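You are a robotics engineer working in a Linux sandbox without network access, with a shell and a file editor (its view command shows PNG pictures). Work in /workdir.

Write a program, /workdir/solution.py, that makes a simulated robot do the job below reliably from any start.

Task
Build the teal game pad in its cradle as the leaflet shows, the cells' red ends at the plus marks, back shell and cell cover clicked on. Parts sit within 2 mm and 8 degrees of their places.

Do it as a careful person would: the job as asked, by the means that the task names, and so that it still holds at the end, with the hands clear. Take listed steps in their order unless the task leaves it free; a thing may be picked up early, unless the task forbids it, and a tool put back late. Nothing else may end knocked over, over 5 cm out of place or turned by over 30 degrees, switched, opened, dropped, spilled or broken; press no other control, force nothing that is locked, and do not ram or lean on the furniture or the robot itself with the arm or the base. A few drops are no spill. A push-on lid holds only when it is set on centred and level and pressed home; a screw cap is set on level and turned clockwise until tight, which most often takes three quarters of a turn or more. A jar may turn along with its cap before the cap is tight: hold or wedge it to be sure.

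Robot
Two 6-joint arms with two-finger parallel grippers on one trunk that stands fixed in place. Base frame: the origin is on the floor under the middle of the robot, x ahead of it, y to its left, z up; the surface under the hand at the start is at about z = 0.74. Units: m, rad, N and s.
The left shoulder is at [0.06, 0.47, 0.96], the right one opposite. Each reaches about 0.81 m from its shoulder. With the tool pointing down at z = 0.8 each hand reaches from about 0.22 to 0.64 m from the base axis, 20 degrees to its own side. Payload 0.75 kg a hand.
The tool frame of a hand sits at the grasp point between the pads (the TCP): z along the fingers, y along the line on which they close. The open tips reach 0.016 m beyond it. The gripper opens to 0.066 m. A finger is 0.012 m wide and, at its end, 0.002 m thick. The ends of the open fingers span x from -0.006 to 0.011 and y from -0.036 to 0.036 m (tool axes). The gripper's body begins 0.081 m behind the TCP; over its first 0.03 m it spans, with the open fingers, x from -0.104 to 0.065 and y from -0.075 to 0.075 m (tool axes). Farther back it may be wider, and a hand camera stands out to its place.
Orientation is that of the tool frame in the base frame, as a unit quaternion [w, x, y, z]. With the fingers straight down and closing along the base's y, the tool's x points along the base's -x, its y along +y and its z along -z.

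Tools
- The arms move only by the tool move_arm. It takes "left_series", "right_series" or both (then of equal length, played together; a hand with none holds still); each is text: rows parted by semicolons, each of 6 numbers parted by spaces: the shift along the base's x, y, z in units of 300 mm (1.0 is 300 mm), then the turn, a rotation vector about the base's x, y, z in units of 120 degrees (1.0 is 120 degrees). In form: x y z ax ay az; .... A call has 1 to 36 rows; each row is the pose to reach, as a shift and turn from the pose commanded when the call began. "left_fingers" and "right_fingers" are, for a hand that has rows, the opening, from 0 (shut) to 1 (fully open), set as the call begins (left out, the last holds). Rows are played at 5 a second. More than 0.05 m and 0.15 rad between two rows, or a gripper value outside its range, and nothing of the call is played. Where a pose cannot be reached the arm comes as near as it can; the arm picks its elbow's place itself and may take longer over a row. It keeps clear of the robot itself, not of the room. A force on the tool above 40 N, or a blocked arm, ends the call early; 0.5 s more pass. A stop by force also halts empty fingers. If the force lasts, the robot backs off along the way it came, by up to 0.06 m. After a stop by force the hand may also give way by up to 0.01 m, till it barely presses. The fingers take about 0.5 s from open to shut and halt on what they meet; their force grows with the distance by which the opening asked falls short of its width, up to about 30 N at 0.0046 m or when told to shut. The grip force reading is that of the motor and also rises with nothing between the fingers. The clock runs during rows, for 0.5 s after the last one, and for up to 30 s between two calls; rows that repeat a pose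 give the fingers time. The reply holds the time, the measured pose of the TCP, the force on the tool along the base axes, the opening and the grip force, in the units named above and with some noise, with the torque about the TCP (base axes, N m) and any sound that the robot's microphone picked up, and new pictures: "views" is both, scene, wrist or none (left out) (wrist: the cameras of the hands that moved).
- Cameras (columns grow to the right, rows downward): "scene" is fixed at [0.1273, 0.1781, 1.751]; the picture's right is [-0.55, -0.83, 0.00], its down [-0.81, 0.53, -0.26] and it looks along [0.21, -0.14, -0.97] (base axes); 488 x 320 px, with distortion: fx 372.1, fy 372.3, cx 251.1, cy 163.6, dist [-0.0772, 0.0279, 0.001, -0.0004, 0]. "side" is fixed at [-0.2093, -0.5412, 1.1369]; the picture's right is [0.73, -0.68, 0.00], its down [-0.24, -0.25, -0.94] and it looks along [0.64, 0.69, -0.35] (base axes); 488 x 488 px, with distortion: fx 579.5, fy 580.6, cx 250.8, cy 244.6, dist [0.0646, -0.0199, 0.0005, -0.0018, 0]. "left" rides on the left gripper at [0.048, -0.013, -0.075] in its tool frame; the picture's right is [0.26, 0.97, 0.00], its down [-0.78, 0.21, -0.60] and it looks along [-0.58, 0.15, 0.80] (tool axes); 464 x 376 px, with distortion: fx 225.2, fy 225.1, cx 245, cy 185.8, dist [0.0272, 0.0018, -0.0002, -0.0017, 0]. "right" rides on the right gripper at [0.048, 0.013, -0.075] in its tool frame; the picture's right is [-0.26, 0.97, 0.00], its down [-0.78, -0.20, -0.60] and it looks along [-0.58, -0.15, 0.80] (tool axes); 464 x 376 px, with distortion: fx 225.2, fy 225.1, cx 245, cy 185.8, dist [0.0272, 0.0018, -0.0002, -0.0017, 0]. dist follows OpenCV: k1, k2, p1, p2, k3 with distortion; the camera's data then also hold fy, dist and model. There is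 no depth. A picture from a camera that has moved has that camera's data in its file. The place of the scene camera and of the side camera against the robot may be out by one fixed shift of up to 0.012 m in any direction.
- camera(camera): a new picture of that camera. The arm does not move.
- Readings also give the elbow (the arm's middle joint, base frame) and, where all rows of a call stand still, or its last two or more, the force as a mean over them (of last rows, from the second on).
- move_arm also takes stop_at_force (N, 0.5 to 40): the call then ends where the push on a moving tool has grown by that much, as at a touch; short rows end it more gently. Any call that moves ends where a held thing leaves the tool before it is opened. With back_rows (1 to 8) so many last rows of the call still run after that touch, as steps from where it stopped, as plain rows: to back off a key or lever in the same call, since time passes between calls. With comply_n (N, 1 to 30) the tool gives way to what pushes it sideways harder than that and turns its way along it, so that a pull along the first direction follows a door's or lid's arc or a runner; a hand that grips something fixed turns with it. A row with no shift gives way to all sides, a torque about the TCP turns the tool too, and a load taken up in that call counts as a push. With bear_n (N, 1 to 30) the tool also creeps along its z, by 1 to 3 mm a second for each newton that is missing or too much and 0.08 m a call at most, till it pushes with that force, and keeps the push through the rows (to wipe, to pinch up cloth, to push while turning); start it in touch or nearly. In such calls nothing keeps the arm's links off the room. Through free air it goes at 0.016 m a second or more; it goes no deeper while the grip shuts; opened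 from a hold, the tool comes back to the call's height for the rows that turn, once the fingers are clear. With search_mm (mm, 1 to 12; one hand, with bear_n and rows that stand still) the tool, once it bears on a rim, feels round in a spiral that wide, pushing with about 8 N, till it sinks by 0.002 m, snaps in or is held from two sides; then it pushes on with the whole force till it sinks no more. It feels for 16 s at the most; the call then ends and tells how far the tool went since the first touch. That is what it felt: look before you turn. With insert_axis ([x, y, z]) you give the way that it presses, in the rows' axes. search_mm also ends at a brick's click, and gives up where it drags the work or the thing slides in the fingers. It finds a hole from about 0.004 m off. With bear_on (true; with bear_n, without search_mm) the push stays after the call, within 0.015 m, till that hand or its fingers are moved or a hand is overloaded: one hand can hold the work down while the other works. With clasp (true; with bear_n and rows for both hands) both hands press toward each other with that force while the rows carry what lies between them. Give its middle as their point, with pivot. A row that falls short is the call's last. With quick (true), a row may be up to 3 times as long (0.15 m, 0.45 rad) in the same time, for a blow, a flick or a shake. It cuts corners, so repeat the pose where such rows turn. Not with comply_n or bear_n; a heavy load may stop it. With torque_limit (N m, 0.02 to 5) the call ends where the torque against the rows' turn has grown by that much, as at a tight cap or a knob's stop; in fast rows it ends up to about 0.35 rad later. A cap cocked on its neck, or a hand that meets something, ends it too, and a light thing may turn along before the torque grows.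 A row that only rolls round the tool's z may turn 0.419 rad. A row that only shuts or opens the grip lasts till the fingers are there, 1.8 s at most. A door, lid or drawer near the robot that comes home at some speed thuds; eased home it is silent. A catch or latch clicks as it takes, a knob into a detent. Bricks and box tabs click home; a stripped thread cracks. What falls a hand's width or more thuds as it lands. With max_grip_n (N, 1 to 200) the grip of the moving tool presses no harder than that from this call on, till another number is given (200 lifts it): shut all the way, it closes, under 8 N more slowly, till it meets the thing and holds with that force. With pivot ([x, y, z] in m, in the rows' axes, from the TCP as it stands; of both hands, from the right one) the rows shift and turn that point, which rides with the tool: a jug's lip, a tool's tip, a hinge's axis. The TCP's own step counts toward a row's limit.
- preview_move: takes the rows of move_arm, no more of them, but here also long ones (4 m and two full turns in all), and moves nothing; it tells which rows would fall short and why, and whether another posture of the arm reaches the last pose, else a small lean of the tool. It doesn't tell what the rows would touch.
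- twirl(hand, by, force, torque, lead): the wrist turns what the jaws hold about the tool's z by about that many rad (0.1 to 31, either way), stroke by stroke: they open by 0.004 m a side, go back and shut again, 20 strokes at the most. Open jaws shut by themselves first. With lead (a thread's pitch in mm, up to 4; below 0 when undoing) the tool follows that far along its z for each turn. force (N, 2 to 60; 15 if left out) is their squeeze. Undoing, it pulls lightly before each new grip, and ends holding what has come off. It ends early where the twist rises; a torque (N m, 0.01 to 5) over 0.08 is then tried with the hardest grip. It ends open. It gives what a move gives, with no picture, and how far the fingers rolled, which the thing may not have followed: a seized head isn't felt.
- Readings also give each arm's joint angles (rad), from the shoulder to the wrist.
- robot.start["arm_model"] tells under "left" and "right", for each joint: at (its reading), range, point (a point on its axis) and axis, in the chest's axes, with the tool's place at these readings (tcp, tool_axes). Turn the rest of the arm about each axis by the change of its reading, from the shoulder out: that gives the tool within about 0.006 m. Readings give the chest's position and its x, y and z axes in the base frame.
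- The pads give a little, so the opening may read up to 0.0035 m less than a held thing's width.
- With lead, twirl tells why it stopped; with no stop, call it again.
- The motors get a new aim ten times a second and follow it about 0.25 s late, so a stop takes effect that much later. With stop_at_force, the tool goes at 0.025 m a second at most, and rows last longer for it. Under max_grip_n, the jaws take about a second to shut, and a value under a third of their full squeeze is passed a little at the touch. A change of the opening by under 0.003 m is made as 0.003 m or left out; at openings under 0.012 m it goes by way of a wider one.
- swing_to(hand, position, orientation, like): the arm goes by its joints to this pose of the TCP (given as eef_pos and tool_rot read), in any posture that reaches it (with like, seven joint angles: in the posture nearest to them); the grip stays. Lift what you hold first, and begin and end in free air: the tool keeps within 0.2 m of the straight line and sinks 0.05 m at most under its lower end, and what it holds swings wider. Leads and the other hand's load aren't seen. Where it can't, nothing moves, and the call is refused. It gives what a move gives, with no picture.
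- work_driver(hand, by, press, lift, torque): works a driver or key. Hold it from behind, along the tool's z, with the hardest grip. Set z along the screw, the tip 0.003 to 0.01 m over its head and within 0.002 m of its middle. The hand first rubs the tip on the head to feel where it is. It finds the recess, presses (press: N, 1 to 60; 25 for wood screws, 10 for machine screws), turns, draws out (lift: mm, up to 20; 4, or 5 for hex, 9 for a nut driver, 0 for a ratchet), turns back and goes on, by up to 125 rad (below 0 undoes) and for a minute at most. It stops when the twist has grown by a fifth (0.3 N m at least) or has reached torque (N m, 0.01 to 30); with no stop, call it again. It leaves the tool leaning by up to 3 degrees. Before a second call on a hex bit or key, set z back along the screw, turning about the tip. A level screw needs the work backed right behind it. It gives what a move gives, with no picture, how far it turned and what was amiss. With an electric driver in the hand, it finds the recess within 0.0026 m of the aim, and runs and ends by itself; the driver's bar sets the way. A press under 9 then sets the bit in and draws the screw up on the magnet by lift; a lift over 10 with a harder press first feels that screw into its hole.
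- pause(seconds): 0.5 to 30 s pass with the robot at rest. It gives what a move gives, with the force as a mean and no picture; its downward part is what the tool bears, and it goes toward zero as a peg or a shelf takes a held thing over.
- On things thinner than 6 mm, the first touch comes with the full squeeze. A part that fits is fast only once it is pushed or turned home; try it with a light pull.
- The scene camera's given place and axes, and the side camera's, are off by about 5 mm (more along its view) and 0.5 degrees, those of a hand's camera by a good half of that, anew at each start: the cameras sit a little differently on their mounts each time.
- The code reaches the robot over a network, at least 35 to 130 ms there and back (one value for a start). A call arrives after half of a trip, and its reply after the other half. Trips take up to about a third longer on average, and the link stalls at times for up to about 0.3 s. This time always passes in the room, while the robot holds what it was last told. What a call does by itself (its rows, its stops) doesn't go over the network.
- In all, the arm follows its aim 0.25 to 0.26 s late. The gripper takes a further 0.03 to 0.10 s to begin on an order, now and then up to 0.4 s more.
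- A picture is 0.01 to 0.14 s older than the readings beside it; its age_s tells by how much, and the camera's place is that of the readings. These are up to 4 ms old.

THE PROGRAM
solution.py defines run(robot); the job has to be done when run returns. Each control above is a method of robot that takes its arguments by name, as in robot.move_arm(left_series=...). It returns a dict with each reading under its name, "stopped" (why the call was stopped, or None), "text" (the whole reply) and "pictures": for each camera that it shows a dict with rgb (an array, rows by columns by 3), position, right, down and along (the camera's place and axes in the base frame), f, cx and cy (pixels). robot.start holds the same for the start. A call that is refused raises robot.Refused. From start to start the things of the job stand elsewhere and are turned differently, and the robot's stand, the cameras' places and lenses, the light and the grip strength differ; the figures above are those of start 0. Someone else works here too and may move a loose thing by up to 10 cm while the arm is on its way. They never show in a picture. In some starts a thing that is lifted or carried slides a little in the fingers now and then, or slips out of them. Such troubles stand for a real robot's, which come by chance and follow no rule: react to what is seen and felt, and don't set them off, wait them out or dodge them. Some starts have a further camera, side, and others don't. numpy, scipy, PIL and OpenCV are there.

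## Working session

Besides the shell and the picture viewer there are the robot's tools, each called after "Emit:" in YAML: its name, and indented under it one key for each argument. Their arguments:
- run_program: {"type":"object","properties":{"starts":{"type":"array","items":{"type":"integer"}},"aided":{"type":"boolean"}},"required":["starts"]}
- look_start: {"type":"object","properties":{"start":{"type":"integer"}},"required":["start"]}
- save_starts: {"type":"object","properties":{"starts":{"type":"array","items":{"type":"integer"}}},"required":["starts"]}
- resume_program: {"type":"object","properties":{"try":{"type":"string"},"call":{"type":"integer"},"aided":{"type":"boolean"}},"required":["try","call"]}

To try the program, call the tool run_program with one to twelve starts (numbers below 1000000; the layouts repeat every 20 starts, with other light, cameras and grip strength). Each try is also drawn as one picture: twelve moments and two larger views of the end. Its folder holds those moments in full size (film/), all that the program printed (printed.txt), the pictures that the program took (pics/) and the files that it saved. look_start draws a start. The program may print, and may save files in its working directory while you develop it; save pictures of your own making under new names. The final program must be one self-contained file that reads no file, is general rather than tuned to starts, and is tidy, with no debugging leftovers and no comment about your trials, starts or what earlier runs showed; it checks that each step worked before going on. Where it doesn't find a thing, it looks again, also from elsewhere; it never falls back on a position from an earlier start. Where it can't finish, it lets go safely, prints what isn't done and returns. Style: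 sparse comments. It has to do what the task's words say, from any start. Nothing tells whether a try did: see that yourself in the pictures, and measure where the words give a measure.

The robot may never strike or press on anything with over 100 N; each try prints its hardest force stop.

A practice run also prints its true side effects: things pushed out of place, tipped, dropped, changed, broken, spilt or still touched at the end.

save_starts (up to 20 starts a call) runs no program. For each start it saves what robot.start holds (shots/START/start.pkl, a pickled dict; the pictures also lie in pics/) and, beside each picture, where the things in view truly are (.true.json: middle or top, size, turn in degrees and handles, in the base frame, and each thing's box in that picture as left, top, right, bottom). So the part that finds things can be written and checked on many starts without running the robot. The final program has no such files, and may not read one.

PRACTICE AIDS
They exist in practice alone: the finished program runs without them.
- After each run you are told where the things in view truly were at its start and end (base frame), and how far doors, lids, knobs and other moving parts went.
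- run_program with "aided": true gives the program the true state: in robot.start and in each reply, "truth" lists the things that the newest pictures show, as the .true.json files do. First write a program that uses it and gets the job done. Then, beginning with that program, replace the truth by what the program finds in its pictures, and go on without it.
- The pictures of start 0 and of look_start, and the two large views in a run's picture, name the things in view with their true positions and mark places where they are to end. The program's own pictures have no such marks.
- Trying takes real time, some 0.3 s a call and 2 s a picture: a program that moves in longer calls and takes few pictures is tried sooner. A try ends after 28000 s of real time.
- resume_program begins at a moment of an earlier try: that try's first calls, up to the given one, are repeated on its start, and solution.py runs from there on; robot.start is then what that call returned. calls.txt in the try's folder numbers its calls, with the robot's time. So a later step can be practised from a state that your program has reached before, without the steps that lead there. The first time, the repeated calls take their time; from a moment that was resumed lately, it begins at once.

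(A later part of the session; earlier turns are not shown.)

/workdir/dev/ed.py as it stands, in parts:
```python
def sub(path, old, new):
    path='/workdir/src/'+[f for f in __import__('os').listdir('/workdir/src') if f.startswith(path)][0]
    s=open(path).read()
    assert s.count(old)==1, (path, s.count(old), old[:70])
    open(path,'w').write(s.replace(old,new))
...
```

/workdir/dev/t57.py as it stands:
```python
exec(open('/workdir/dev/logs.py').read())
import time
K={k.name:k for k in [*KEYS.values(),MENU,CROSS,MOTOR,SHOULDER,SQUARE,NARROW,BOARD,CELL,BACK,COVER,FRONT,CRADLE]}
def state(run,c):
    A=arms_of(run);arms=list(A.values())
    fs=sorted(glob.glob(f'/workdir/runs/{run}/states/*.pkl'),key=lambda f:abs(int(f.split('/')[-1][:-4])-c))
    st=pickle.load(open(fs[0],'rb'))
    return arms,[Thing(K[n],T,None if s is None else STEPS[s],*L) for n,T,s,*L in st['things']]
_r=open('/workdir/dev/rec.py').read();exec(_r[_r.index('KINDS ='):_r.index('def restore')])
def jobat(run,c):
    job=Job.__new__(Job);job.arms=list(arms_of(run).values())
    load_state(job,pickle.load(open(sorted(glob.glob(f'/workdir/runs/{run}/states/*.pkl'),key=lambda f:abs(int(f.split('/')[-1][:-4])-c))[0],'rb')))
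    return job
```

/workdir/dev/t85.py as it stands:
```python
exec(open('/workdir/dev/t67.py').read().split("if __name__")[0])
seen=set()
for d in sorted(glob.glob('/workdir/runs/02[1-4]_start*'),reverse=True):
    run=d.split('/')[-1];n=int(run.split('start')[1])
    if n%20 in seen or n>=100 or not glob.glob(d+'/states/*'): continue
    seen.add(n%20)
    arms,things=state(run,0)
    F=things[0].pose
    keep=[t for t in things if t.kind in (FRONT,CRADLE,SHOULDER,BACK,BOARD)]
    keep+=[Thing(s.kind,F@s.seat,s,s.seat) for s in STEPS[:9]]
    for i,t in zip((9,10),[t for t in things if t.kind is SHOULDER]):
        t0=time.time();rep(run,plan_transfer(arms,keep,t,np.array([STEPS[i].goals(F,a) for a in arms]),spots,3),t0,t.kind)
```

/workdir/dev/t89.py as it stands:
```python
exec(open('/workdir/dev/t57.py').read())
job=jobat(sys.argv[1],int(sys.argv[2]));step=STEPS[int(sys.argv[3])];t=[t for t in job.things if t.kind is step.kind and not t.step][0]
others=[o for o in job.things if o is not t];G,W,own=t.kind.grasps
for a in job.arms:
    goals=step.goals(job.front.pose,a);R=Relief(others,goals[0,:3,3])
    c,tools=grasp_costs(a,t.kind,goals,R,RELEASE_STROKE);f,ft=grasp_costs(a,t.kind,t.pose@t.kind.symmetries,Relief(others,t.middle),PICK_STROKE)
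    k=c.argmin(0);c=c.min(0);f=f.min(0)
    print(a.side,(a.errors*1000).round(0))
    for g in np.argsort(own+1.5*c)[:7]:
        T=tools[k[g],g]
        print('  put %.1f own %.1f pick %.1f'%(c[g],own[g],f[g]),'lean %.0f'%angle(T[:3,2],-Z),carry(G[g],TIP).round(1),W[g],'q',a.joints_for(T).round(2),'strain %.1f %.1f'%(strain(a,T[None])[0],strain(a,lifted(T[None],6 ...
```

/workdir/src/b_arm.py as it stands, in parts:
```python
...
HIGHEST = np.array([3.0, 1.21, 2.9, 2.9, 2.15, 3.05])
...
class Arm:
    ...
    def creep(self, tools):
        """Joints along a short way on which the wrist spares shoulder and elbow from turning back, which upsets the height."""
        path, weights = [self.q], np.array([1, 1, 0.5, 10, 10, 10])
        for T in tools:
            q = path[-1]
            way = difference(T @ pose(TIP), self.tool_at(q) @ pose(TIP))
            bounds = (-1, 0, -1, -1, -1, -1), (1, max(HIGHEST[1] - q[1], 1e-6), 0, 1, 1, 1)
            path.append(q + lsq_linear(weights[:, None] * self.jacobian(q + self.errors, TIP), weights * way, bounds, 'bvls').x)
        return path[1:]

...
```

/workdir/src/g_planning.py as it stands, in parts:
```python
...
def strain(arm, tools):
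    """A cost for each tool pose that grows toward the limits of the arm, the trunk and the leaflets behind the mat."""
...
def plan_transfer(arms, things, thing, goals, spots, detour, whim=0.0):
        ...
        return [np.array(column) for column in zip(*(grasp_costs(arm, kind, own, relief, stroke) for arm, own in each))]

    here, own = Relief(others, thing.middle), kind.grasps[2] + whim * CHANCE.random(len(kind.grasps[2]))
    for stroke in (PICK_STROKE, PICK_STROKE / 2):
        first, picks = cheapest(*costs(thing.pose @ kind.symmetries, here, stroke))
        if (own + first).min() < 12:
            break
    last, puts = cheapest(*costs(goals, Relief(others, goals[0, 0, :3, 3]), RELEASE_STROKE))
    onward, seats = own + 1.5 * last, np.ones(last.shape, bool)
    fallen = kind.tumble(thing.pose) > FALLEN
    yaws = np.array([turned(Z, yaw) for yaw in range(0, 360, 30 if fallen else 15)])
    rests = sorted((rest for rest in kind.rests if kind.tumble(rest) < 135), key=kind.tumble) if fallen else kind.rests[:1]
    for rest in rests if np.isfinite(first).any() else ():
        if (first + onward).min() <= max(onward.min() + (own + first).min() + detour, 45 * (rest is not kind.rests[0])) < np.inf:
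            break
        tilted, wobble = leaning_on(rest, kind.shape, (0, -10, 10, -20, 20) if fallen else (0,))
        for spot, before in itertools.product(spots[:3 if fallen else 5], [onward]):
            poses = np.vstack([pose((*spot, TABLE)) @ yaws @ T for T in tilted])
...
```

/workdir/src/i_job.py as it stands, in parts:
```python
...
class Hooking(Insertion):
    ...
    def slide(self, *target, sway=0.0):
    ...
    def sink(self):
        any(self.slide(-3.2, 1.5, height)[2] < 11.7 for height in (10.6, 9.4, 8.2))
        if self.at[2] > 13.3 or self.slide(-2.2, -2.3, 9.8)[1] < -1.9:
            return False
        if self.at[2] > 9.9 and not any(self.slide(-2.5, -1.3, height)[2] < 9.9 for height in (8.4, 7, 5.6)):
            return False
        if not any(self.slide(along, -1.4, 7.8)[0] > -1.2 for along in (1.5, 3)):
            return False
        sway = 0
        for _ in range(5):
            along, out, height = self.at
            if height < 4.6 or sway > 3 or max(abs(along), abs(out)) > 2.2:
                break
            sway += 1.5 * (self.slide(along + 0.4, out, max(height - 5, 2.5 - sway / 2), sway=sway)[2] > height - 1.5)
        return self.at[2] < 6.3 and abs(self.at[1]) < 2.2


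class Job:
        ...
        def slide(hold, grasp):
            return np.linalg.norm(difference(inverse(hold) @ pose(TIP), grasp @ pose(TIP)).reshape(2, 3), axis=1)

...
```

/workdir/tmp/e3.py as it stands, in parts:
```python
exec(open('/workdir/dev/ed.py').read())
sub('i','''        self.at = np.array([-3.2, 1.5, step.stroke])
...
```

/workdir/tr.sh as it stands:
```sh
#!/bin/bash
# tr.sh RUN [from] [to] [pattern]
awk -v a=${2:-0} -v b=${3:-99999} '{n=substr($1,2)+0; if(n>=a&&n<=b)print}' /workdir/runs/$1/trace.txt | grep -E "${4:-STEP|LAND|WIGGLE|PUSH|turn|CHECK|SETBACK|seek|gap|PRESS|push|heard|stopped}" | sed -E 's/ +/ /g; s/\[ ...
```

```bash
cd /workdir && cat src/h_search.py
```

```text
# ---------------------------------------------------------------- search

# Ranges of hue, chroma and value; glare leaves the first two as they are.
COLOURS = {'orange': (17, 27, 75, 255, 150, 999), 'purple': (268, 278, 42, 120, 100, 200), 'pink': (-26, -16, 60, 135, 150, 999),
           'white': (20, 70, 3, 26, 195, 999), 'grey': (-20, 50, 0, 13, 140, 185), 'black': (0, 360, 0, 5, 0, 52),
           'brass': (38, 50, 65, 255, 95, 999), 'yellow': (45, 54, 70, 255, 110, 999), 'red': (-8, 10, 55, 255, 80, 999),
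           'green': (118, 146, 22, 62, 55, 115), 'holder': (32, 46, 15, 30, 150, 200), 'pad': (25, 70, 3, 20, 165, 205),
           'teal': (172, 180, 32, 100, 75, 145), 'mat': (212, 228, 17, 31, 70, 105)}
MAT_COLOUR = np.array([67, 76, 92])
PITCH = 2.0
BENCH = np.stack(np.meshgrid(np.arange(150, 850, PITCH), np.arange(-580, 540, PITCH), indexing='ij'), -1)


def shade_at(way):
    """How dark the hand's shadow may make a spot that lies this far from the camera."""
    return np.clip((way ** 2).sum(-1) / 205 ** 2, 0.5, 1)


def likeness(colours, name, shade=1.0):
    h0, h1, c0, c1, v0, v1 = COLOURS[name]
    c0, v0 = c0 * shade, v0 * shade
    hue, chroma, value = np.moveaxis(colours, -1, 0)
    off_hue = np.sin(np.radians(np.minimum(abs((hue - (h0 + h1) / 2 + 180) % 360 - 180) - (h1 - h0) / 2, 90)))
    misses = (off_hue * chroma / (9 - 6 * shade + 0.015 * chroma), np.maximum(c0 - chroma, chroma - c1) / (3 + 0.08 * chroma),
              np.maximum(v0 - value, value - v1) / (10 + 0.2 * value))
    return np.exp(-0.5 * sum(np.maximum(miss, 0) ** 2 for miss in misses))


def balance(views, mat):
    """Sets each view's gains so that the mat has its standard colour."""
    points = BENCH[::5, ::5][(abs(BENCH[::5, ::5] - mat) < MAT / 2 - 30).all(2)]
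    points, logs = np.c_[points, np.full(len(points), TABLE)], {}
    for view in views:
        pixels = view.pixels(points)
        shown = view.clear(pixels) & (unit(points - view.pose[:3, 3]) @ view.pose[:3, 2] > 0.5)
        logs[view] = np.log(sample(view.smooth, pixels)[shown] + 1)
    for view in views:
        usual = np.vstack([own for other, own in logs.items() if other.arm is view.arm])
        cast = np.ptp(usual - np.log(MAT_COLOUR), axis=1)
        usual = np.median(usual[cast < np.percentile(cast, 15) + 0.1], 0)
        alike = logs[view][np.ptp(logs[view] - usual, axis=1) < 0.25]
        view.gain = (MAT_COLOUR / np.exp(np.median(alike, 0) if len(alike) > 40 else usual)).astype(np.float32)


def bench_cells(points):
    at = np.clip(np.round((points[..., :2] - BENCH[0, 0]) / PITCH), 0, np.array(BENCH.shape[:2]) - 1).astype(int)
    return at[..., 0], at[..., 1]


def mosaic(views, colour, height):
    """For each cell of the bench, how well the views agree that the colour lies there at this height."""
    size = BENCH.shape[1::-1]
    coarse = cv2.resize(BENCH, (size[0] // 5, size[1] // 5))
    coarse = np.dstack([coarse, np.full(coarse.shape[:2], height)])
    total, weights = np.zeros(BENCH.shape[:2]), np.full(BENCH.shape[:2], 1e-3)
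    for view in views:
        way = view.pose[:3, 3] - coarse
        weight = unit(way)[..., 2] ** 6 * 200 ** 2 / (way ** 2).sum(-1) * (way @ view.pose[:3, 2] < -30)
        pixels = cv2.resize(view.pixels(coarse).astype(np.float32), size)
        weight = cv2.resize(weight, size)
        used = weight > 0.002
        used[used] = view.clear(pixels[used])
        total[used] += weight[used] * likeness(view.colours(pixels)[used], colour, cv2.resize(shade_at(way), size)[used])
        weights[used] += weight[used]
    return (total / weights).astype(np.float32)


def peaks(response, count, apart):
    """The cells of the highest peaks."""
    top = (response == cv2.dilate(response, np.ones((2 * int(apart / PITCH) + 1,) * 2))) & (response > 0.08)
    return np.argwhere(top)[np.argsort(-response[top])[:count]]


def plan_view(shape, T):
    """For each colour that the shape shows from above: its cells, its height and the cells round about."""
    points, colours = carry(T, shape.skin[0]), np.array([p.colour for p in shape.prisms])[shape.skin[2] - 1]
    half = int(np.linalg.norm(points[:, :2], axis=1).max() / PITCH) + 6
    top = np.full((2 * half + 1,) * 2, -1)
    order = np.argsort(points[:, 2])
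    top[tuple(np.round(points[order, :2] / PITCH).astype(int).T + half)] = order
    near = cv2.dilate((top >= 0).astype(np.uint8), cv2.getStructuringElement(cv2.MORPH_ELLIPSE, (9, 9))) > 0
    return {name: (own, points[top[own], 2].mean(), near & ~own)
            for name in COLOURS if (own := (top >= 0) & (colours[top] == name)).sum() > 0.12 * (top >= 0).sum()}


def screens(things, thing):
    """The shapes and poses of the other things that may hide this one."""
    return [(other.kind.shape, other.pose) for other in things if other is not thing and other.kind is not CRADLE
            and np.linalg.norm(other.middle - thing.middle) < other.kind.shape.radius + thing.kind.shape.radius + 25]


def neighbours(things, thing):
    """The loose things that lie within a finger's width of this one, the nearest first."""
    skin = cKDTree(carry(thing.pose, thing.kind.shape.skin[0]))
    gaps = {other: skin.query(carry(other.pose, other.kind.shape.skin[0][:2000]))[0].min()
            for other in things if other is not thing and other.local is None and other.sure}
    return sorted((other for other in gaps if gaps[other] < 20), key=gaps.get)


def paint(picture, shape, T, others=()):
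    """How well the picture has the shape's colours where the shape would show."""
    points, normals, numbers = (a[:600] for a in shape.skin)
    eye = carry(inverse(T), picture.pose[:3, 3])
    weight = np.maximum((normals * unit(eye - points)).sum(1), 0) * (0.25 + np.maximum(normals @ T[2, :3], 0) ** 2)
    pixels = picture.pixels(carry(T, points))
    weight *= picture.clear(pixels) & ~shape.hides(points + 0.7 * normals, eye)
    for other, U in others:
        weight *= ~other.hides(carry(inverse(U) @ T, points), carry(inverse(U), picture.pose[:3, 3]))
    colours, names = picture.colours(pixels), np.array([p.colour for p in shape.prisms])[numbers - 1]
    heights = points @ T[2, :3]
    shade = np.where(heights < heights.max() - 0.5, 0.5, 1) * shade_at(eye - points)
    shares = [(np.sqrt(weight[own].sum()), np.average(likeness(colours[own], name, shade[own]), 0, weight[own]))
              for name in COLOURS if weight[own := names == name].sum() > 2]
    return np.average([share for _, share in shares], weights=[size for size, _ in shares]) if shares else 0.0


def ranked(views, middle, radius, others):
    """The views that show the spot, the best first."""
    points = middle + 0.7 * radius * about(Z, np.arange(8) * np.pi / 4)[..., 0]

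    def worth(view):
        eye = view.pose[:3, 3]
        shown = view.clear(view.pixels(points)) & ((points - eye) @ view.pose[:3, 2] > 30)
        for other, U in others:
            shown &= ~other.hides(carry(inverse(U), points), carry(inverse(U), eye))
        return shown.mean() ** 2 * (eye - middle)[2] ** 0.5 / np.linalg.norm(eye - middle) ** 1.5

    worths = np.array([worth(view) for view in views])
    return [views[k] for k in np.argsort(-worths) if worths[k] > 0.3 * worths.max()]


def looseness(kind, T, across, height, tilt, yaw):
    """A prior for a fit that keeps a round part from rolling about its own axis."""
    prior = doubt(across, height, tilt, yaw)
    prior[3:, 3:] += (kind.turns == ROUND or kind is CROSS) * 1e5 * np.outer(T[:3, 2], T[:3, 2])
    return prior


@dataclass
class Find:
    score: float
    thing: Thing
    sightings: list


def examine(views, kind, guess, others, height=1.5, tilt=0.7):
    """Fits a guess in several views and tells how well they bear out the pose that they agree on."""
    loose, T, information, sightings = looseness(kind, guess, 6, height, tilt, 10), guess, np.zeros((6, 6)), []
    for view in views:
        start = sweep(view, kind.shape, T, 3, others)[1]
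        seen = fit(view, kind.shape, start, loose, (3, 2, 1.5, 1), others, T)
        sightings.append(seen)
        weight = trust(seen) * seen.support ** 2
        information += weight
        T = nudged(T, np.linalg.solve(information + 0.1 * loose, weight @ difference(seen.pose, T)))
    tight, scores = looseness(kind, T, 0.5, 0.5, 0.3, 1.5), []
    for view in views:
        seen = fit(view, kind.shape, T, tight, (1.5, 1), others)
        scores.append(seen.support * np.sqrt(paint(view, kind.shape, seen.pose, others)))
    return Find(np.mean(sorted(scores)[len(scores) // 4:]) * min(1, 0.6 + 0.2 * len(scores)), Thing(kind, T), sightings)


def overlap(thing, other):
    points, normals, _ = (a[:600] for a in thing.kind.shape.skin)
    return (other.kind.shape.inside(carry(inverse(other.pose) @ thing.pose, points - 0.6 * normals)) > 0).mean() > 0.15


def likely_spots(views, kind, rests, area, count):
    """Where the bench has the colours of the part: for each spot the poses that could lie there."""
    shape, images, poses, responses = kind.shape, {}, [], []
    for rest in rests:
        for yaw in np.arange(0, 360 / (kind.turns if abs(rest[2, 2]) > 0.999 else 1), np.clip(300 / shape.radius, 6, 20)):
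            poses.append(turned(Z, yaw) @ rest)
            matches = [np.zeros(area.shape, np.float32)]
            for name, (own, height, beside) in plan_view(shape, poses[-1]).items():
                if name not in images:
                    images[name] = mosaic(views, name, kind.level + 0.9 * height)
                matches.append(cv2.filter2D(images[name], -1, own / own.sum() - beside / beside.sum()))
            responses.append(np.clip(255 * area * sum(matches) / max(len(matches) - 1, 1), 0, 255).astype(np.uint8))
    reach = 1 if len(rests) == 1 else round(0.7 * shape.radius / PITCH)
    responses, spots = np.pad(responses, ((0, 0), (reach, reach), (reach, reach))), []
    shifts = PITCH * (np.argwhere(np.ones((2 * reach + 1,) * 2)) - reach)
    for row, column in peaks(responses.max(0)[reach:-reach, reach:-reach] / 255, count, 0.8 * shape.radius):
        there = responses[:, row:row + 2 * reach + 1, column:column + 2 * reach + 1].reshape(len(poses), -1)
        spots.append([shifted(poses[k], np.r_[BENCH[row, column] + shifts[there[k].argmax()], kind.level])
                      for k in np.flatnonzero(there.max(1) > (0.8 if shape.radius > 20 else 0.55) * there.max())])
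    return spots


def leanings(T):
    """Poses in which a flat thing at T may lean on something."""
    for axis, degrees in ((X, 0), (X, 11), (X, -11), (X, 24), (X, -24), (Y, 9), (Y, -9)):
        yield lifted(T @ turned(axis, degrees), (24 if axis is X else 60) * abs(np.sin(np.radians(degrees))))


def settled(thing):
    """The pose nearest to the thing's in which it lies the usual way on its level."""
    kind = thing.kind
    T = turned(Z, heading(thing.pose @ inverse(kind.rests[0]))) @ lifted(kind.rests[0], kind.level)
    return shifted(T, (thing.middle - carry(T, kind.shape.middle)) * (1, 1, 0))


def agreement(views, shape, T, others):
    """A quick measure of how well the views bear out a guess."""
    checks = [(view, *sweep(view, shape, T, 4, others)) for view in views[:3]]
    return np.mean([edges * np.sqrt(paint(view, shape, U, others)) for view, edges, U in checks])


def promise(views, kind, guesses, things, anyhow):
    """A quick test of the guesses for one spot: (merit, the guesses in order, the views and the things that screen it)."""
    shape = kind.shape
    if anyhow:
        relief = Relief(things, guesses[0][:3, 3])
        guesses = [lifted(T, rise) for T in guesses for rise in dict.fromkeys((relief.footing(shape, T), TABLE - kind.level))]
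    thing = Thing(kind, guesses[0])
    if kind is BOARD:
        guesses = [U for T in guesses for U in leanings(T)]
    others = screens(things, thing)
    good = ranked(views, thing.middle, shape.radius, others)[:4]
    if not good:
        return 0.0, [], good, others
    swept = [T for _, T in sorted((sweep(good[0], shape, T, 4 + shape.radius / 8, others) for T in guesses), key=lambda item: -item[0])]
    return agreement(good, shape, swept[0], others), swept, good, others


def search(views, kind, things, area, anyhow=False):
    """The likeliest places of a kind of part, the best first; the area weighs each cell of the bench.

    It looks for parts that lie the usual way on their level, or else for those that lie anyhow and on anything."""
    shape, found = kind.shape, []
    spots = likely_spots(views, kind, kind.rests if anyhow else kind.rests[:1], area, 4 if shape.radius > 60 else 12 if shape.radius > 20 else 40)
    for _, guesses, good, others in sorted((promise(views, kind, spot, things, anyhow) for spot in spots), key=lambda item: -item[0])[:7]:
        if anyhow:
            guesses = sorted(guesses[:45], key=lambda T: -agreement(good, shape, T, others))
        rivals = []
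        for T in guesses[:min(6 + 4 * anyhow, 1 + len(guesses) // 5 + 3 * anyhow)]:
            raised = carry(T, shape.corners)[:, 2].min() > kind.level + 1
            rivals.append(examine(good, kind, T, others, *((8, 8) if raised or kind is BOARD else (1.5, 0.7))))
            if rivals[-1].score < 0.15:
                break
        found += sorted(rivals, key=lambda find: -find.score ** 0.1 * sum(seen.evidence for seen in find.sightings))[:1 if anyhow else None]
    for find in found:
        sunk = max(TABLE - 3.5 - carry(find.thing.pose, shape.corners)[:, 2].min(), 0)
        find.score *= area[bench_cells(find.thing.middle)] * (0.92 if kind.tumble(find.thing.pose) > FALLEN else 1) / (1 + sunk / 8)
    return assign(found, things, lambda kind: len(found))


def assign(finds, things, wanted):
    """The best of the finds that leave each other and the things room, as many of each kind as are wanted."""
    chosen = []
    for find in sorted(finds, key=lambda find: -find.score):
        kind, taken = find.thing.kind, [other.thing for other in chosen]
        if sum(other.kind is kind for other in taken) < wanted(kind) and not any(
                overlap(find.thing, other) for other in things + taken):
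            chosen.append(find)
    return chosen


def search_area(mat, things):
    """How likely a loose part is in each cell: most on the mat, but for its stud, and less round about."""
    x, y = np.moveaxis(BENCH - mat, -1, 0)
    area = np.select([(x < -260) | (x > 300) | (y < -500) | (y > 400) | (BENCH[..., 0] < TRUNK + 12),
                      (x > 210) | (y > 335) | (y < -430), y < -335, np.hypot(x - 180, y + 305) < 9], [0, 0.7, 0.9, 0.65], 1)
    for thing in things:
        if thing.kind is not BOARD:
            area[bench_cells(carry(thing.pose, thing.kind.shape.skin[0]))] = 0
    return area


def find_mat(views):
    """The middle of the blue mat and a map of where it lies bare."""
    bare = mosaic(views, 'mat', TABLE)
    response = cv2.blur(bare, tuple(int(side / PITCH) | 1 for side in MAT[::-1]), borderType=cv2.BORDER_CONSTANT)
    return BENCH[np.unravel_index(response.argmax(), response.shape)], bare


def needed(kind):
    return sum(step.kind is kind for step in STEPS)


def find_parts(views, mat, things, groups):
    """Finds the parts group by group; the kinds of one group compete for the places."""
    finds = []
    for group in groups:
        known = things + [find.thing for find in finds]
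        area = search_area(mat, known)
        rivals = [find for kind in group for find in search(views, kind, known, area) if find.score > 0.25]
        finds += assign(rivals, known, needed)
        for kind in group:  # dev
            trace('found', kind.name, *[f"{f.score:.2f}{'*' if any(f is g for g in finds) else ''}@{f.thing.middle.round().astype(int)}" for f in rivals if f.thing.kind is kind][:needed(kind) + 2])  # dev
    return finds
```

```bash
cd /workdir && cat dev/t67.py dev/ed.py && python - <<'E'
exec(open('/workdir/dev/ed.py').read())
sub('b',"bounds = (-1, 0, -1, -1, -1, -1), (1, max(HIGHEST[1] - q[1], 1e-6), 0, 1, 1, 1)","bounds = (-1, 0, min(0.6 - q[2], -1e-6), -1, -1, -1), (1, 1, 0, 1, 1, 1)")
sub('i',"self.slide(along + 0.4, out, max(","self.slide(along + 0.4, out - 0.5, max(")
E
python dev/t85.py; python dev/t89.py 026_start530 100 9
```

```text
exec(open('/workdir/dev/t57.py').read())
def rep(run,p,t0,kind):
    T0,T1=p.pick@inverse(p.grasp),p.put@inverse(p.grasp)
    print(run,kind.name,p.arm.side,round(p.cost,1),'seat' if p.seats else 'relay',p.width,carry(p.grasp,TIP).round(1),'lean',round(angle(p.pick[:3,2],-Z)),round(angle(p.put[:3,2],-Z)),'tumble',round(kind.tumble(T0)),round(kind.tumble(T1)),'q',p.arm.joints_for(p.put)[1:3].round(2),'t',round(time.time()-t0,1))
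spots=[np.array([310.,0]),np.array([350.,150]),np.array([350.,-150]),np.array([450.,260]),np.array([450.,-260])]
if __name__=='__main__':
  for run,c,i in (('022_start50',427,10),('022_start53',452,10),('021_start313',233,10),('022_start48',357,9),('022_start48',402,10),('022_start54',91,0),('022_start47',489,10),('022_start49',49,0),('022_start48',207,6),('021_start43',346,14),('021_start43',420,16),('021_start43',448,17)):
    arms,things=state(run,c);step=STEPS[i]
    for t in [t for t in things if t.kind is step.kind and t.step is None][:1]:
        t0=time.time();rep(run,plan_transfer(arms,things,t,np.array([step.goals(things[0].pose,a) for a in arms]),spots,3),t0,t.kind)
  arms,things=state('022_start48',49)
  for i in (0,4,7,9,6):
    step=STEPS[i];t=[t for t in things if t.kind is step.kind][0]
    for r in t.kind.rests[1:]:
        t.pose=turned(Z,40,(330,-120,TABLE))@r
        t0=time.time();rep('flip',plan_transfer(arms,things[:2]+[t],t,np.array([step.goals(things[0].pose,a) for a in arms]),spots,3),t0,t.kind)
def sub(path, old, new):
    path='/workdir/src/'+[f for f in __import__('os').listdir('/workdir/src') if f.startswith(path)][0]
    s=open(path).read()
    assert s.count(old)==1, (path, s.count(old), old[:70])
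    open(path,'w').write(s.replace(old,new))
def between(path, start, end, new):
    path='/workdir/src/'+[f for f in __import__('os').listdir('/workdir/src') if f.startswith(path)][0]
    s=open(path).read()
    assert s.count(start)==1, (path, s.count(start), start[:70])
    a=s.index(start); b=s.index(end,a+1)
    open(path,'w').write(s[:a]+new+s[b:])
024_start73 shoulder key right 8.8 relay 31.7 [0.  3.7 7.5] lean 6 6 tumble 0 0 q [0.84 1.27] t 6.4
024_start73 shoulder key left inf seat 31.7 [0.  3.3 7.5] lean 0 11 tumble 0 11 q [1.34 0.2 ] t 0.1
024_start59 shoulder key right 11.1 seat 6.9 [-0.1  3.1 12.2] lean 18 28 tumble 0 10 q [1.05 0.86] t 0.1
024_start59 shoulder key right 4.2 seat 31.7 [0.  3.3 9.6] lean 0 10 tumble 0 10 q [0.96 0.96] t 0.1
024_start58 shoulder key right 7.9 relay 31.7 [0.  3.3 7.5] lean 0 0 tumble 0 0 q [0.87 1.21] t 5.7
024_start58 shoulder key right 4.9 seat 31.7 [ 0.   3.3 10.7] lean 6 12 tumble 1 10 q [1.01 0.86] t 0.1
024_start57 shoulder key left 3.3 seat 31.7 [0.  3.2 9.6] lean 7 12 tumble 1 10 q [0.84 1.22] t 0.1
024_start57 shoulder key left 4.3 seat 31.7 [0.  3.3 9.6] lean 1 10 tumble 1 10 q [0.99 0.91] t 0.1
024_start56 shoulder key right 11.6 relay 6.9 [-0.3  3.1 11.4] lean 18 18 tumble 0 0 q [0.84 1.3 ] t 5.8
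024_start56 shoulder key right 7.6 seat 31.7 [ 0.   3.4 10.7] lean 12 16 tumble 1 10 q [1.09 0.71] t 0.1
024_start55 shoulder key left 4.6 seat 31.7 [ 0.   3.3 10.7] lean 6 12 tumble 0 10 q [0.64 1.58] t 0.1
024_start55 shoulder key right 6.7 relay 31.7 [0.  3.3 7.5] lean 0 0 tumble 0 0 q [0.87 1.18] t 5.9
022_start54 shoulder key right 13.4 relay 31.7 [0. 5. 8.] lean 31 30 tumble 1 0 q [0.96 1.14] t 5.4
022_start54 shoulder key right 13.3 seat 31.7 [ 0.   5.7 10.7] lean 30 32 tumble 1 11 q [1.12 0.73] t 0.1
022_start50 shoulder key left 5.1 seat 31.7 [ 0.   3.3 10.7] lean 7 12 tumble 1 11 q [1.03 0.81] t 0.1
022_start50 shoulder key right 17.2 relay 31.7 [0.  3.3 7.5] lean 0 0 tumble 0 0 q [0.88 1.18] t 5.1
022_start49 shoulder key left 3.4 seat 31.7 [0.  3.2 9.6] lean 6 12 tumble 1 10 q [0.79 1.31] t 0.1
022_start49 shoulder key right 6.8 relay 31.7 [0.  3.3 7.5] lean 0 0 tumble 0 0 q [0.87 1.2 ] t 5.5
022_start48 shoulder key right 4.5 seat 31.7 [ 0.   3.3 10.7] lean 6 12 tumble 0 10 q [0.97 0.93] t 0.1
022_start48 shoulder key right 3.5 seat 31.7 [0.  3.2 9.6] lean 6 12 tumble 0 10 q [0.88 1.13] t 0.1
022_start47 shoulder key right 7.9 relay 31.7 [0.  2.9 7.5] lean 6 6 tumble 0 0 q [0.82 1.31] t 5.4
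022_start47 shoulder key right 4.7 seat 31.7 [ 0.   3.3 10.7] lean 6 12 tumble 0 10 q [1.   0.88] t 0.1
021_start45 shoulder key right 8.0 relay 31.7 [0.  2.9 7.5] lean 5 6 tumble 1 0 q [0.9  1.14] t 5.6
021_start45 shoulder key right 4.6 seat 31.7 [ 0.   3.3 10.7] lean 6 12 tumble 2 10 q [0.97 0.93] t 0.1
021_start44 shoulder key right 8.3 relay 31.7 [0.  2.9 7.5] lean 5 6 tumble 1 0 q [0.91 1.14] t 5.7
021_start44 shoulder key right 5.3 seat 31.7 [ 0.   3.3 10.7] lean 6 12 tumble 0 11 q [0.97 0.94] t 0.1
021_start43 shoulder key right 9.0 seat 31.7 [ 0.   3.4 10.7] lean 13 16 tumble 1 10 q [1.11 0.68] t 0.1
021_start43 shoulder key right 4.4 seat 31.7 [0.  3.3 9.6] lean 0 10 tumble 0 10 q [0.99 0.91] t 0.1
left [-10.   4.  -7.   4.  32. -45.]
  put 3.1 own 3.0 pick 0.3 lean 16 [ 0.   3.4 10.7] 31.7 q [ 0.65  0.95  0.99  0.01  0.9  -2.44] strain 0.1 0.1 crowd 2.1
  put 3.3 own 3.0 pick 0.5 lean 12 [ 0.   3.3 10.7] 31.7 q [ 0.63  1.03  0.82  0.09  1.07 -2.5 ] strain 0.4 0.5 crowd 2.1
  put 3.5 own 3.0 pick 0.8 lean 16 [ 0.   3.4 10.7] 31.7 q [0.64 0.98 0.93 0.02 0.93 0.7 ] strain 0.2 0.2 crowd 2.1
  put 3.1 own 3.8 pick 0.4 lean 16 [0.  5.8 9.6] 31.7 q [ 0.65  0.96  0.97  0.01  0.9  -2.44] strain 0.1 0.1 crowd 2.1
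  put 3.1 own 4.1 pick 0.3 lean 16 [ 0.   4.5 10.7] 31.7 q [ 0.65  0.96  0.98  0.01  0.9  -2.44] strain 0.1 0.1 crowd 2.1
  put 1.5 own 6.5 pick 0.5 lean 17 [ 0.   3.1 12.1] 6.9 q [0.57 1.08 0.73 0.26 1.15 2.1 ] strain 0.8 1.0 crowd 0.1
  put 1.5 own 6.5 pick 0.3 lean 23 [ 0.1  3.1 12.1] 6.9 q [0.53 1.03 0.86 0.38 1.05 1.99] strain 0.3 0.3 crowd 0.5
right [-21.  -3.  -1.  60.  16.  11.]
  put inf own 0.0 pick 0.0 lean 11 [0.  3.3 7.5] 31.7 q [ 0.84  1.35  0.2   0.06  1.45 -2.35] strain inf inf crowd 24.8
  put inf own 0.6 pick 0.0 lean 11 [0.  3.3 8.6] 31.7 q [ 0.84  1.35  0.2   0.06  1.45 -2.35] strain inf inf crowd 12.4
  put inf own 1.6 pick 0.0 lean 11 [0.  3.3 9.6] 31.7 q [ 0.83  1.35  0.2   0.06  1.45 -2.35] strain inf inf crowd 2.1
  put inf own 3.0 pick 0.0 lean 11 [ 0.   3.3 10.6] 31.7 q [ 0.83  1.34  0.2   0.06  1.45 -2.35] strain inf inf crowd 2.1
  put inf own 0.0 pick 0.1 lean 12 [0.  3.7 7.5] 31.7 q [ 0.86  1.35  0.2  -0.02  1.37 -2.32] strain inf inf crowd 30.6
  put inf own 0.6 pick 0.1 lean 12 [0.  3.6 8.6] 31.7 q [ 0.86  1.35  0.2  -0.02  1.37 -2.32] strain inf inf crowd 18.3
  put inf own 1.6 pick 0.1 lean 12 [0.  3.4 9.6] 31.7 q [ 0.86  1.35  0.2  -0.02  1.38 -2.32] strain inf inf crowd 4.5
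```

```bash
cd /workdir && ./tr.sh 026_start530 0 999 "STEP|SETBACK" | head; python - <<'E'
exec(open('/workdir/dev/ed.py').read())
sub('g',"    onward, seats = own + 1.5 * last, np.ones(last.shape, bool)\n","    onward = own + 1.5 * (last + [strain(arm, tools) for arm, tools in zip(arms, puts)])\n    seats = np.ones(last.shape, bool)\n")
E
python dev/t85.py | grep seat; python dev/t67.py
```

```text
[48] STEP shoulder key left 5.07 seat lean 6.7 12.15 [349.43 61.12 745.58] width 31.7 True at [0. 3.34 10.65]
[50] SETBACK the shoulder key is not where it was
[53] STEP shoulder key left 5.18 seat lean 5.74 12.15 [408.75 60.16 746.78] width 31.7 True at [0. 3.34 10.65]
[73] STEP shoulder key right 17.98 relay lean 0.18 0.0 [489.51 -122.45 747.01] width 31.7 True at [0. 3.3 7.5]
[86] STEP shoulder key left 14.86 seat lean 24.0 26.26 [361.96 -42.29 747.1] width 31.7 True at [0. 6.07 9.72]
[152] SETBACK the shoulder key does not go in
[160] STEP shoulder key left 17.29 seat lean 24.0 26.13 [364.48 121.66 747.1] width 31.7 True at [0. 5.64 10.68]
[183] SETBACK the shoulder key does not sit right
[183] STEP shoulder key left inf seat lean 1.3 10.69 [556.1 4.18 756.23] width 31.7 True at [0. 3.3 7.5]
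[183] SETBACK the shoulder key cannot be reached
024_start73 shoulder key left inf seat 31.7 [0.  3.3 7.5] lean 0 11 tumble 0 11 q [1.34 0.2 ] t 0.1
024_start59 shoulder key right 11.7 seat 6.9 [-0.1  3.1 12.2] lean 18 28 tumble 0 10 q [1.05 0.86] t 0.1
024_start59 shoulder key right 4.4 seat 31.7 [0.  3.3 9.6] lean 0 10 tumble 0 10 q [0.96 0.96] t 0.1
024_start58 shoulder key right 5.3 seat 31.7 [ 0.   3.3 10.7] lean 6 12 tumble 1 10 q [1.01 0.86] t 0.1
024_start57 shoulder key left 3.3 seat 31.7 [0.  3.2 9.6] lean 7 12 tumble 1 10 q [0.84 1.22] t 0.1
024_start57 shoulder key left 4.5 seat 31.7 [0.  3.3 9.6] lean 1 10 tumble 1 10 q [0.99 0.91] t 0.1
024_start56 shoulder key right 9.1 seat 31.7 [0.  6.3 8.7] lean 18 21 tumble 1 10 q [1.04 0.84] t 0.1
024_start55 shoulder key left 4.8 seat 31.7 [ 0.   3.3 10.7] lean 6 12 tumble 0 10 q [0.64 1.58] t 0.1
022_start54 shoulder key right 15.0 seat 31.7 [ 0.   5.7 10.7] lean 30 32 tumble 1 11 q [1.12 0.73] t 0.1
022_start50 shoulder key left 5.8 seat 31.7 [ 0.   3.3 10.7] lean 7 12 tumble 1 11 q [1.03 0.81] t 0.1
022_start49 shoulder key left 3.4 seat 31.7 [0.  3.2 9.6] lean 6 12 tumble 1 10 q [0.79 1.31] t 0.1
022_start48 shoulder key right 4.8 seat 31.7 [ 0.   3.3 10.7] lean 6 12 tumble 0 10 q [0.97 0.93] t 0.1
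022_start48 shoulder key right 3.5 seat 31.7 [0.  3.2 9.6] lean 6 12 tumble 0 10 q [0.88 1.13] t 0.1
022_start47 shoulder key right 5.1 seat 31.7 [ 0.   3.3 10.7] lean 6 12 tumble 0 10 q [1.   0.88] t 0.1
021_start45 shoulder key right 4.9 seat 31.7 [ 0.   3.3 10.7] lean 6 12 tumble 2 10 q [0.97 0.93] t 0.1
021_start44 shoulder key right 5.5 seat 31.7 [ 0.   3.3 10.7] lean 6 12 tumble 0 11 q [0.97 0.94] t 0.1
021_start43 shoulder key right 11.0 seat 31.7 [ 0.   3.4 10.7] lean 13 16 tumble 1 10 q [1.11 0.68] t 0.1
021_start43 shoulder key right 4.7 seat 31.7 [0.  3.3 9.6] lean 0 10 tumble 0 10 q [0.99 0.91] t 0.1
022_start50 shoulder key right 16.6 seat 31.7 [ 0.   5.7 10.7] lean 30 32 tumble 0 11 q [1.12 0.75] t 0.6
022_start48 shoulder key right 4.8 seat 31.7 [ 0.   3.3 10.7] lean 6 12 tumble 0 10 q [0.97 0.94] t 0.1
022_start48 shoulder key right 3.5 seat 31.7 [0.  3.2 9.6] lean 6 12 tumble 0 10 q [0.88 1.12] t 0.1
022_start49 pink key left 6.5 seat 10.9 [-0.5  0.  10.9] lean 24 24 tumble 0 0 q [0.95 1.07] t 1.9
021_start43 board left 4.6 relay 56.2 [0. 3. 5.] lean 10 0 tumble 10 0 q [0.88 1.2 ] t 7.6
021_start43 cell right 13.1 seat 14.15 [1.2 0.  0. ] lean 11 30 tumble 4 0 q [0.83 1.28] t 0.7
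021_start43 back shell right 8.3 seat 59.2 [58.4  0.8 20.2] lean 25 24 tumble 1 0 q [0.71 1.46] t 0.5
flip pink key right 15.0 relay 10.9 [ 0.2  0.  11.8] lean 23 38 tumble 71 10 q [0.65 1.84] t 3.8
flip pink key right 16.2 relay 11.1 [2.4 0.  2.7] lean 10 25 tumble 106 71 q [0.73 1.57] t 5.6
flip pink key right 29.5 relay 11.1 [1.  0.  3.8] lean 36 53 tumble 180 91 q [0.77 1.8 ] t 5.6
flip menu key right 12.9 relay 7.35 [-0.2  0.  11. ] lean 24 38 tumble 72 10 q [0.68 1.78] t 5.5
flip menu key right 18.7 relay 11.3 [ 0.  -0.3 11. ] lean 41 50 tumble 101 10 q [0.74 1.82] t 5.2
flip menu key right 15.5 relay 6.7 [2.  0.  2.2] lean 5 24 tumble 101 72 q [0.63 1.79] t 6.7
flip menu key right 31.0 relay 10.8 [0.  0.1 2.2] lean 24 45 tumble 180 111 q [0.88 1.44] t 8.3
flip motor right 14.8 relay 13.6 [-3.7  0.  14.4] lean 24 46 tumble 90 20 q [0.7  1.83] t 7.5
flip motor left 21.4 relay 13.6 [ 2.4  0.  19.2] lean 36 44 tumble 180 100 q [0.71 1.83] t 14.1
flip shoulder key right 17.3 relay 31.7 [0.  3.  8.1] lean 30 50 tumble 90 10 q [0.74 1.82] t 15.7
flip shoulder key right 14.9 relay 31.7 [0.  0.5 8.9] lean 36 44 tumble 90 10 q [0.72 1.77] t 15.4
flip shoulder key right 19.7 relay 31.7 [ 0.   1.2 12.2] lean 12 30 tumble 132 90 q [0.75 1.58] t 42.6
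flip shoulder key right 29.9 relay 31.7 [ 0.   2.5 10.4] lean 36 44 tumble 180 100 q [0.71 1.83] t 28.9
flip cross key left inf relay 25.6 [ 0.   0.  11.4] lean 180 0 tumble 180 0 q [0.88 1.17] t 20.2
```

```bash
cd /workdir && W=190 ./tr.sh 024_start73 40 400 "STEP|LOWER|RUN|LAND|WIGGLE|CHECK|SETBACK|seek|gap|PRESS|miss|stopped|AIM" | head -90
```

```text
[49] STEP pink key right 8.29 relay lean 18.01 18.0 [614.88 -158.9 747.85] width 10.9 True at [-0.37 0. 10.86]
[50] SETBACK the pink key is not where it was
[53] seek pink key 60
[60] seek pink key 170 0.73@[641. -231. 748.] up1.00
[60] STEP pink key right 9.16 relay lean 12.01 12.0 [641.36 -231.45 748.07] width 10.9 True at [0.25 0. 10.83]
[64] miss [5.35 0.55 -6.26 0. 0.01 -0.01]
[69] gap 9.2 10.9 32.9 miss [-0.01 0.02 -1.24 0.03 0.2 -0.29]
[77] STEP pink key left 2.78 seat lean 6.0 6.01 [358.75 -26.99 747.25] width 10.9 True at [0.22 0. 9.91]
[82] miss [0.62 -0.2 -2.12 -0. 0. -0.]
[87] gap 9.2 10.9 33.2 miss [-1.49 0.03 1.24 0.08 0.21 0.23]
[94] LAND pink key [0.5 -0.91 6.2 -0.07 -0.05 -0.02] [-2.17 -0.32 1.]
[95] WIGGLE pink key [-0.38 -0.54 0.71 0.1 0.01 -0.05] [10.62 0.78 -0.2]
[100] CHECK pink key 0.77 [0.4 -0.89 1.37 1.07 0.03 0.] [0.8, 0.56, 0.81]
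[102] CHECK pink key 0.79 [0.22 -0.39 0.81 0.81 0.12 0.01] [0.79, 0.75, 0.82, 0.8, 0.84]
[102] STEP orange key right 6.44 relay lean 5.94 6.0 [402.51 -119.81 747.2] width 10.9 True at [0.22 0. 9.91]
[108] gap 9.2 10.9 33.3 miss [-0.02 -1.18 -0.09 -0.14 -0.07 0.09]
[115] STEP orange key left 3.03 seat lean 12.0 12.14 [359.65 -27.68 747.25] width 10.9 True at [-0.25 0. 10.83]
[120] miss [0.67 0.48 -1.51 -0.01 0. 0.]
[125] gap 9.2 10.9 32.5 miss [0.11 -0.05 -0.47 -0.03 0.02 0.08]
[131] LAND orange key [-0.66 -0.24 1.89 0.12 0.48 -0.12] [-4.34 -0.66 0.9]
[136] CHECK orange key 0.78 [-0.16 -0.25 0.39 2.53 -0.23 0.01] [0.81, 0.78, 0.76]
[136] STEP purple key right 10.28 relay lean 29.9 30.0 [611.02 -82.03 747.73] width 10.9 True at [-0.15 0. 11.74]
[141] miss [2.21 0.34 -1.24 -0. -0. -0.]
[145] miss [3.78 0.5 -2.84 -0. 0.01 -0.01]
[150] gap 9.2 10.9 33.2 miss [-0.29 -0.29 -0.2 0.14 0.07 -0.04]
[159] STEP purple key left 3.29 seat lean 12.0 11.96 [358.46 -25.1 747.25] width 10.9 True at [-0.25 0. 10.83]
[165] miss [1.73 1.68 -1.75 -0. 0. -0.]
[170] gap 9.2 10.9 33.8 miss [-0.32 0.53 -0.56 -0.21 0.05 0.05]
[177] LAND purple key [-0.54 0.07 2.17 0.05 0.13 0.17] [1.84 0.92 1.5]
[178] LAND purple key [-0.43 -0.14 0.11 -0.15 0.07 0.25] [2.06 0.05 4.6]
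[183] CHECK purple key 0.66 [0.04 -0.28 0.45 0.8 0.03 0.] [0.65, 0.7, 0.71]
[183] STEP white key right 5.01 relay lean 5.99 6.0 [346.86 -152.86 747.13] width 10.9 True at [-0.22 0. 9.91]
[189] gap 9.5 10.9 32.9 miss [-0.45 0.22 -0. 0.07 -0.28 0.09]
[196] STEP white key left 1.6 seat lean 6.0 6.18 [359.15 -26.26 747.25] width 10.9 True at [-0.22 0. 9.91]
[202] gap 9.5 10.9 32.7 miss [0.35 -0.37 0.19 -0.1 -0.04 -0.07]
[208] LAND white key [-0.51 -1.35 5.85 -0.1 -0.31 0.03] [-6.07 0.34 3.4]
[209] WIGGLE white key [-0.4 0.28 0.09 0. -0.1 -0.] [10.17 -0.53 1.]
[214] CHECK white key 0.76 [-0.43 -0.02 0.46 1.48 -0.1 0.] [0.73, 0.69, 0.87]
[214] STEP menu key right 6.89 relay lean 0.1 0.0 [489.53 -277.68 746.75] width 7.35 True at [0. 0. 9.1]
[219] miss [0.03 -0.67 1.22 0. 0. -0.01]
[223] miss [0.3 0.49 1.81 0. 0. -0.01]
[228] gap 5.9 7.35 33.2 miss [2.1 0.8 1.61 -0.28 0.52 -1.62]
[235] STEP menu key left 3.45 seat lean 12.0 11.99 [355.47 -25.93 746.75] width 7.35 True at [-0.25 0. 10.03]
[241] gap 5.9 7.35 33.5 miss [0.33 0.16 0.6 -0.14 0.06 0.26]
[248] LAND menu key [-0.74 0.21 2.53 0.48 -0.02 0.17] [-10.54 -1.5 0.9]
[249] LAND menu key [-0.47 -0.08 0.04 0.39 0.07 0.07] [-6.2 -0.92 6.4]
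[254] CHECK menu key 0.59 [-0.05 -1.16 0.45 -7.25 0.07 0.89] [0.89, 0.61, 0.86]
[258] CHECK menu key 0.6 [-0.06 -0.97 0.21 -6.4 -0.24 0.59] [0.89, 0.6, 0.86, 0.81, 0.85]
[262] PRESS menu key left 10.76 0.93
[268] CHECK menu key 0.65 [-0.01 -0.64 0.67 -3.44 1.27 2.5] [0.8, 0.61, 0.84]
[268] STEP menu key right 10.58 relay lean 0.09 0.0 [481.05 -161.85 746.84] width 7.35 True at [0. 0. 9.1]
[274] gap 5.9 7.35 33.2 miss [0.57 0.3 0.51 -0.03 0.03 -0.47]
[281] STEP menu key left 7.14 seat lean 18.0 17.89 [355.93 -25.86 746.75] width 7.35 True at [-0.09 0. 10.91]
[287] gap 5.9 7.35 33.1 miss [0.17 0.4 -0.27 -0.28 0.14 -0.06]
[294] LAND menu key [-0.63 0.09 2.22 0.17 0.16 -0.02] [-1.7 -0.39 2.1]
[295] LAND menu key [0.39 0.04 0.12 0.08 0.05 0.06] [-10.07 -1.52 3.7]
[300] CHECK menu key 0.51 [0.82 -0.94 0.31 -9.58 -4.81 0.84] [0.88, 0.91, 0.82]
[304] CHECK menu key 0.57 [0.68 -0.74 0.24 -8.57 -3.12 0.54] [0.88, 0.9, 0.83, 0.75, 0.81]
[304] SETBACK the menu key does not sit right
[304] STEP menu key left 15.36 seat lean 34.37 30.31 [515.43 29.97 757.02] width 7.35 True at [0.15 0. 10.94]
[308] miss [-1.16 0.85 2.87 0.01 0.01 -0.03]
[312] miss [-2.93 0.83 2.29 -0. -0.01 -0.01]
[317] gap 6.2 7.35 32.8 miss [-0.37 0.03 0.34 -0.29 -0.07 0.33]
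[323] LAND menu key [-0.31 -0.76 1.18 0.42 0.17 0.07] [-3.62 -0.85 2.5]
[328] CHECK menu key 0.59 [-0.06 -0.13 0.65 1.8 1.79 0.37] [0.66, 0.54, 0.79]
[332] STEP cross key right 5.9 seat lean 24.05 24.19 [614.63 -288.12 747.52] width 25.6 True at [-0.24 -0.42 12.5]
[337] gap 32.1 25.6 33.0 miss [-0.64 0.38 -0.42 0.08 -0.11 -0.18]
[340] SETBACK the grip on the cross key failed
[343] seek cross key 60 0.63@[614. -288. 748.] up1.00
[346] STEP cross key right 6.08 seat lean 24.12 24.19 [613.43 -287.9 747.47] width 25.6 True at [0.24 0.42 12.5]
[351] gap 28.6 25.6 33.4 miss [-0.14 0.78 -0.12 -0.02 -0.28 0.22]
[354] SETBACK the grip on the cross key failed
[357] seek cross key 60 0.60@[612. -285. 748.] up1.00
[360] STEP cross key right 5.9 seat lean 24.1 24.19 [611.24 -284.86 747.42] width 25.6 True at [0.24 0.42 12.5]
[364] miss [1.18 -0.54 -1.24 0. 0. -0.]
[369] gap 24.3 25.6 32.2 miss [-1.09 -2.4 1.28 0.16 0.04 0.43]
[375] LAND cross key [0.11 0.72 5.28 0.15 -0.08 0.14] [-9.76 -0.23 0.8]
[376] LAND cross key [2.32 0.42 4.58 0.38 -0.31 -0.15] [-0.84 0.71 5.6]
[377] WIGGLE cross key [0.4 0.55 2.02 0.41 -0.36 -0.53] [-5.09 0.03 -1.8]
[378] LAND cross key [0.24 0.3 1.31 0.32 0.05 0.25] [-10.25 -0.15 1.]
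[383] CHECK cross key 0.67 [-0.01 0.05 -0.68 0.75 -0.1 0.] [0.65, 0.71, 0.68]
[383] STEP motor left 0.3 seat lean 5.83 6.24 [361.72 10.89 750.84] width 13.6 True at [0.42 0. 12.02]
[388] miss [-1.32 1.43 1.65 -0.01 -0. -0.]
[393] gap 12.4 13.6 33.2 miss [-1.91 0.92 1.06 -0.2 -0.02 -0.19]
[400] LAND motor [0.01 0.69 5.7 0.06 0.25 -0.35] [2.96 -0.26 1.2]
```

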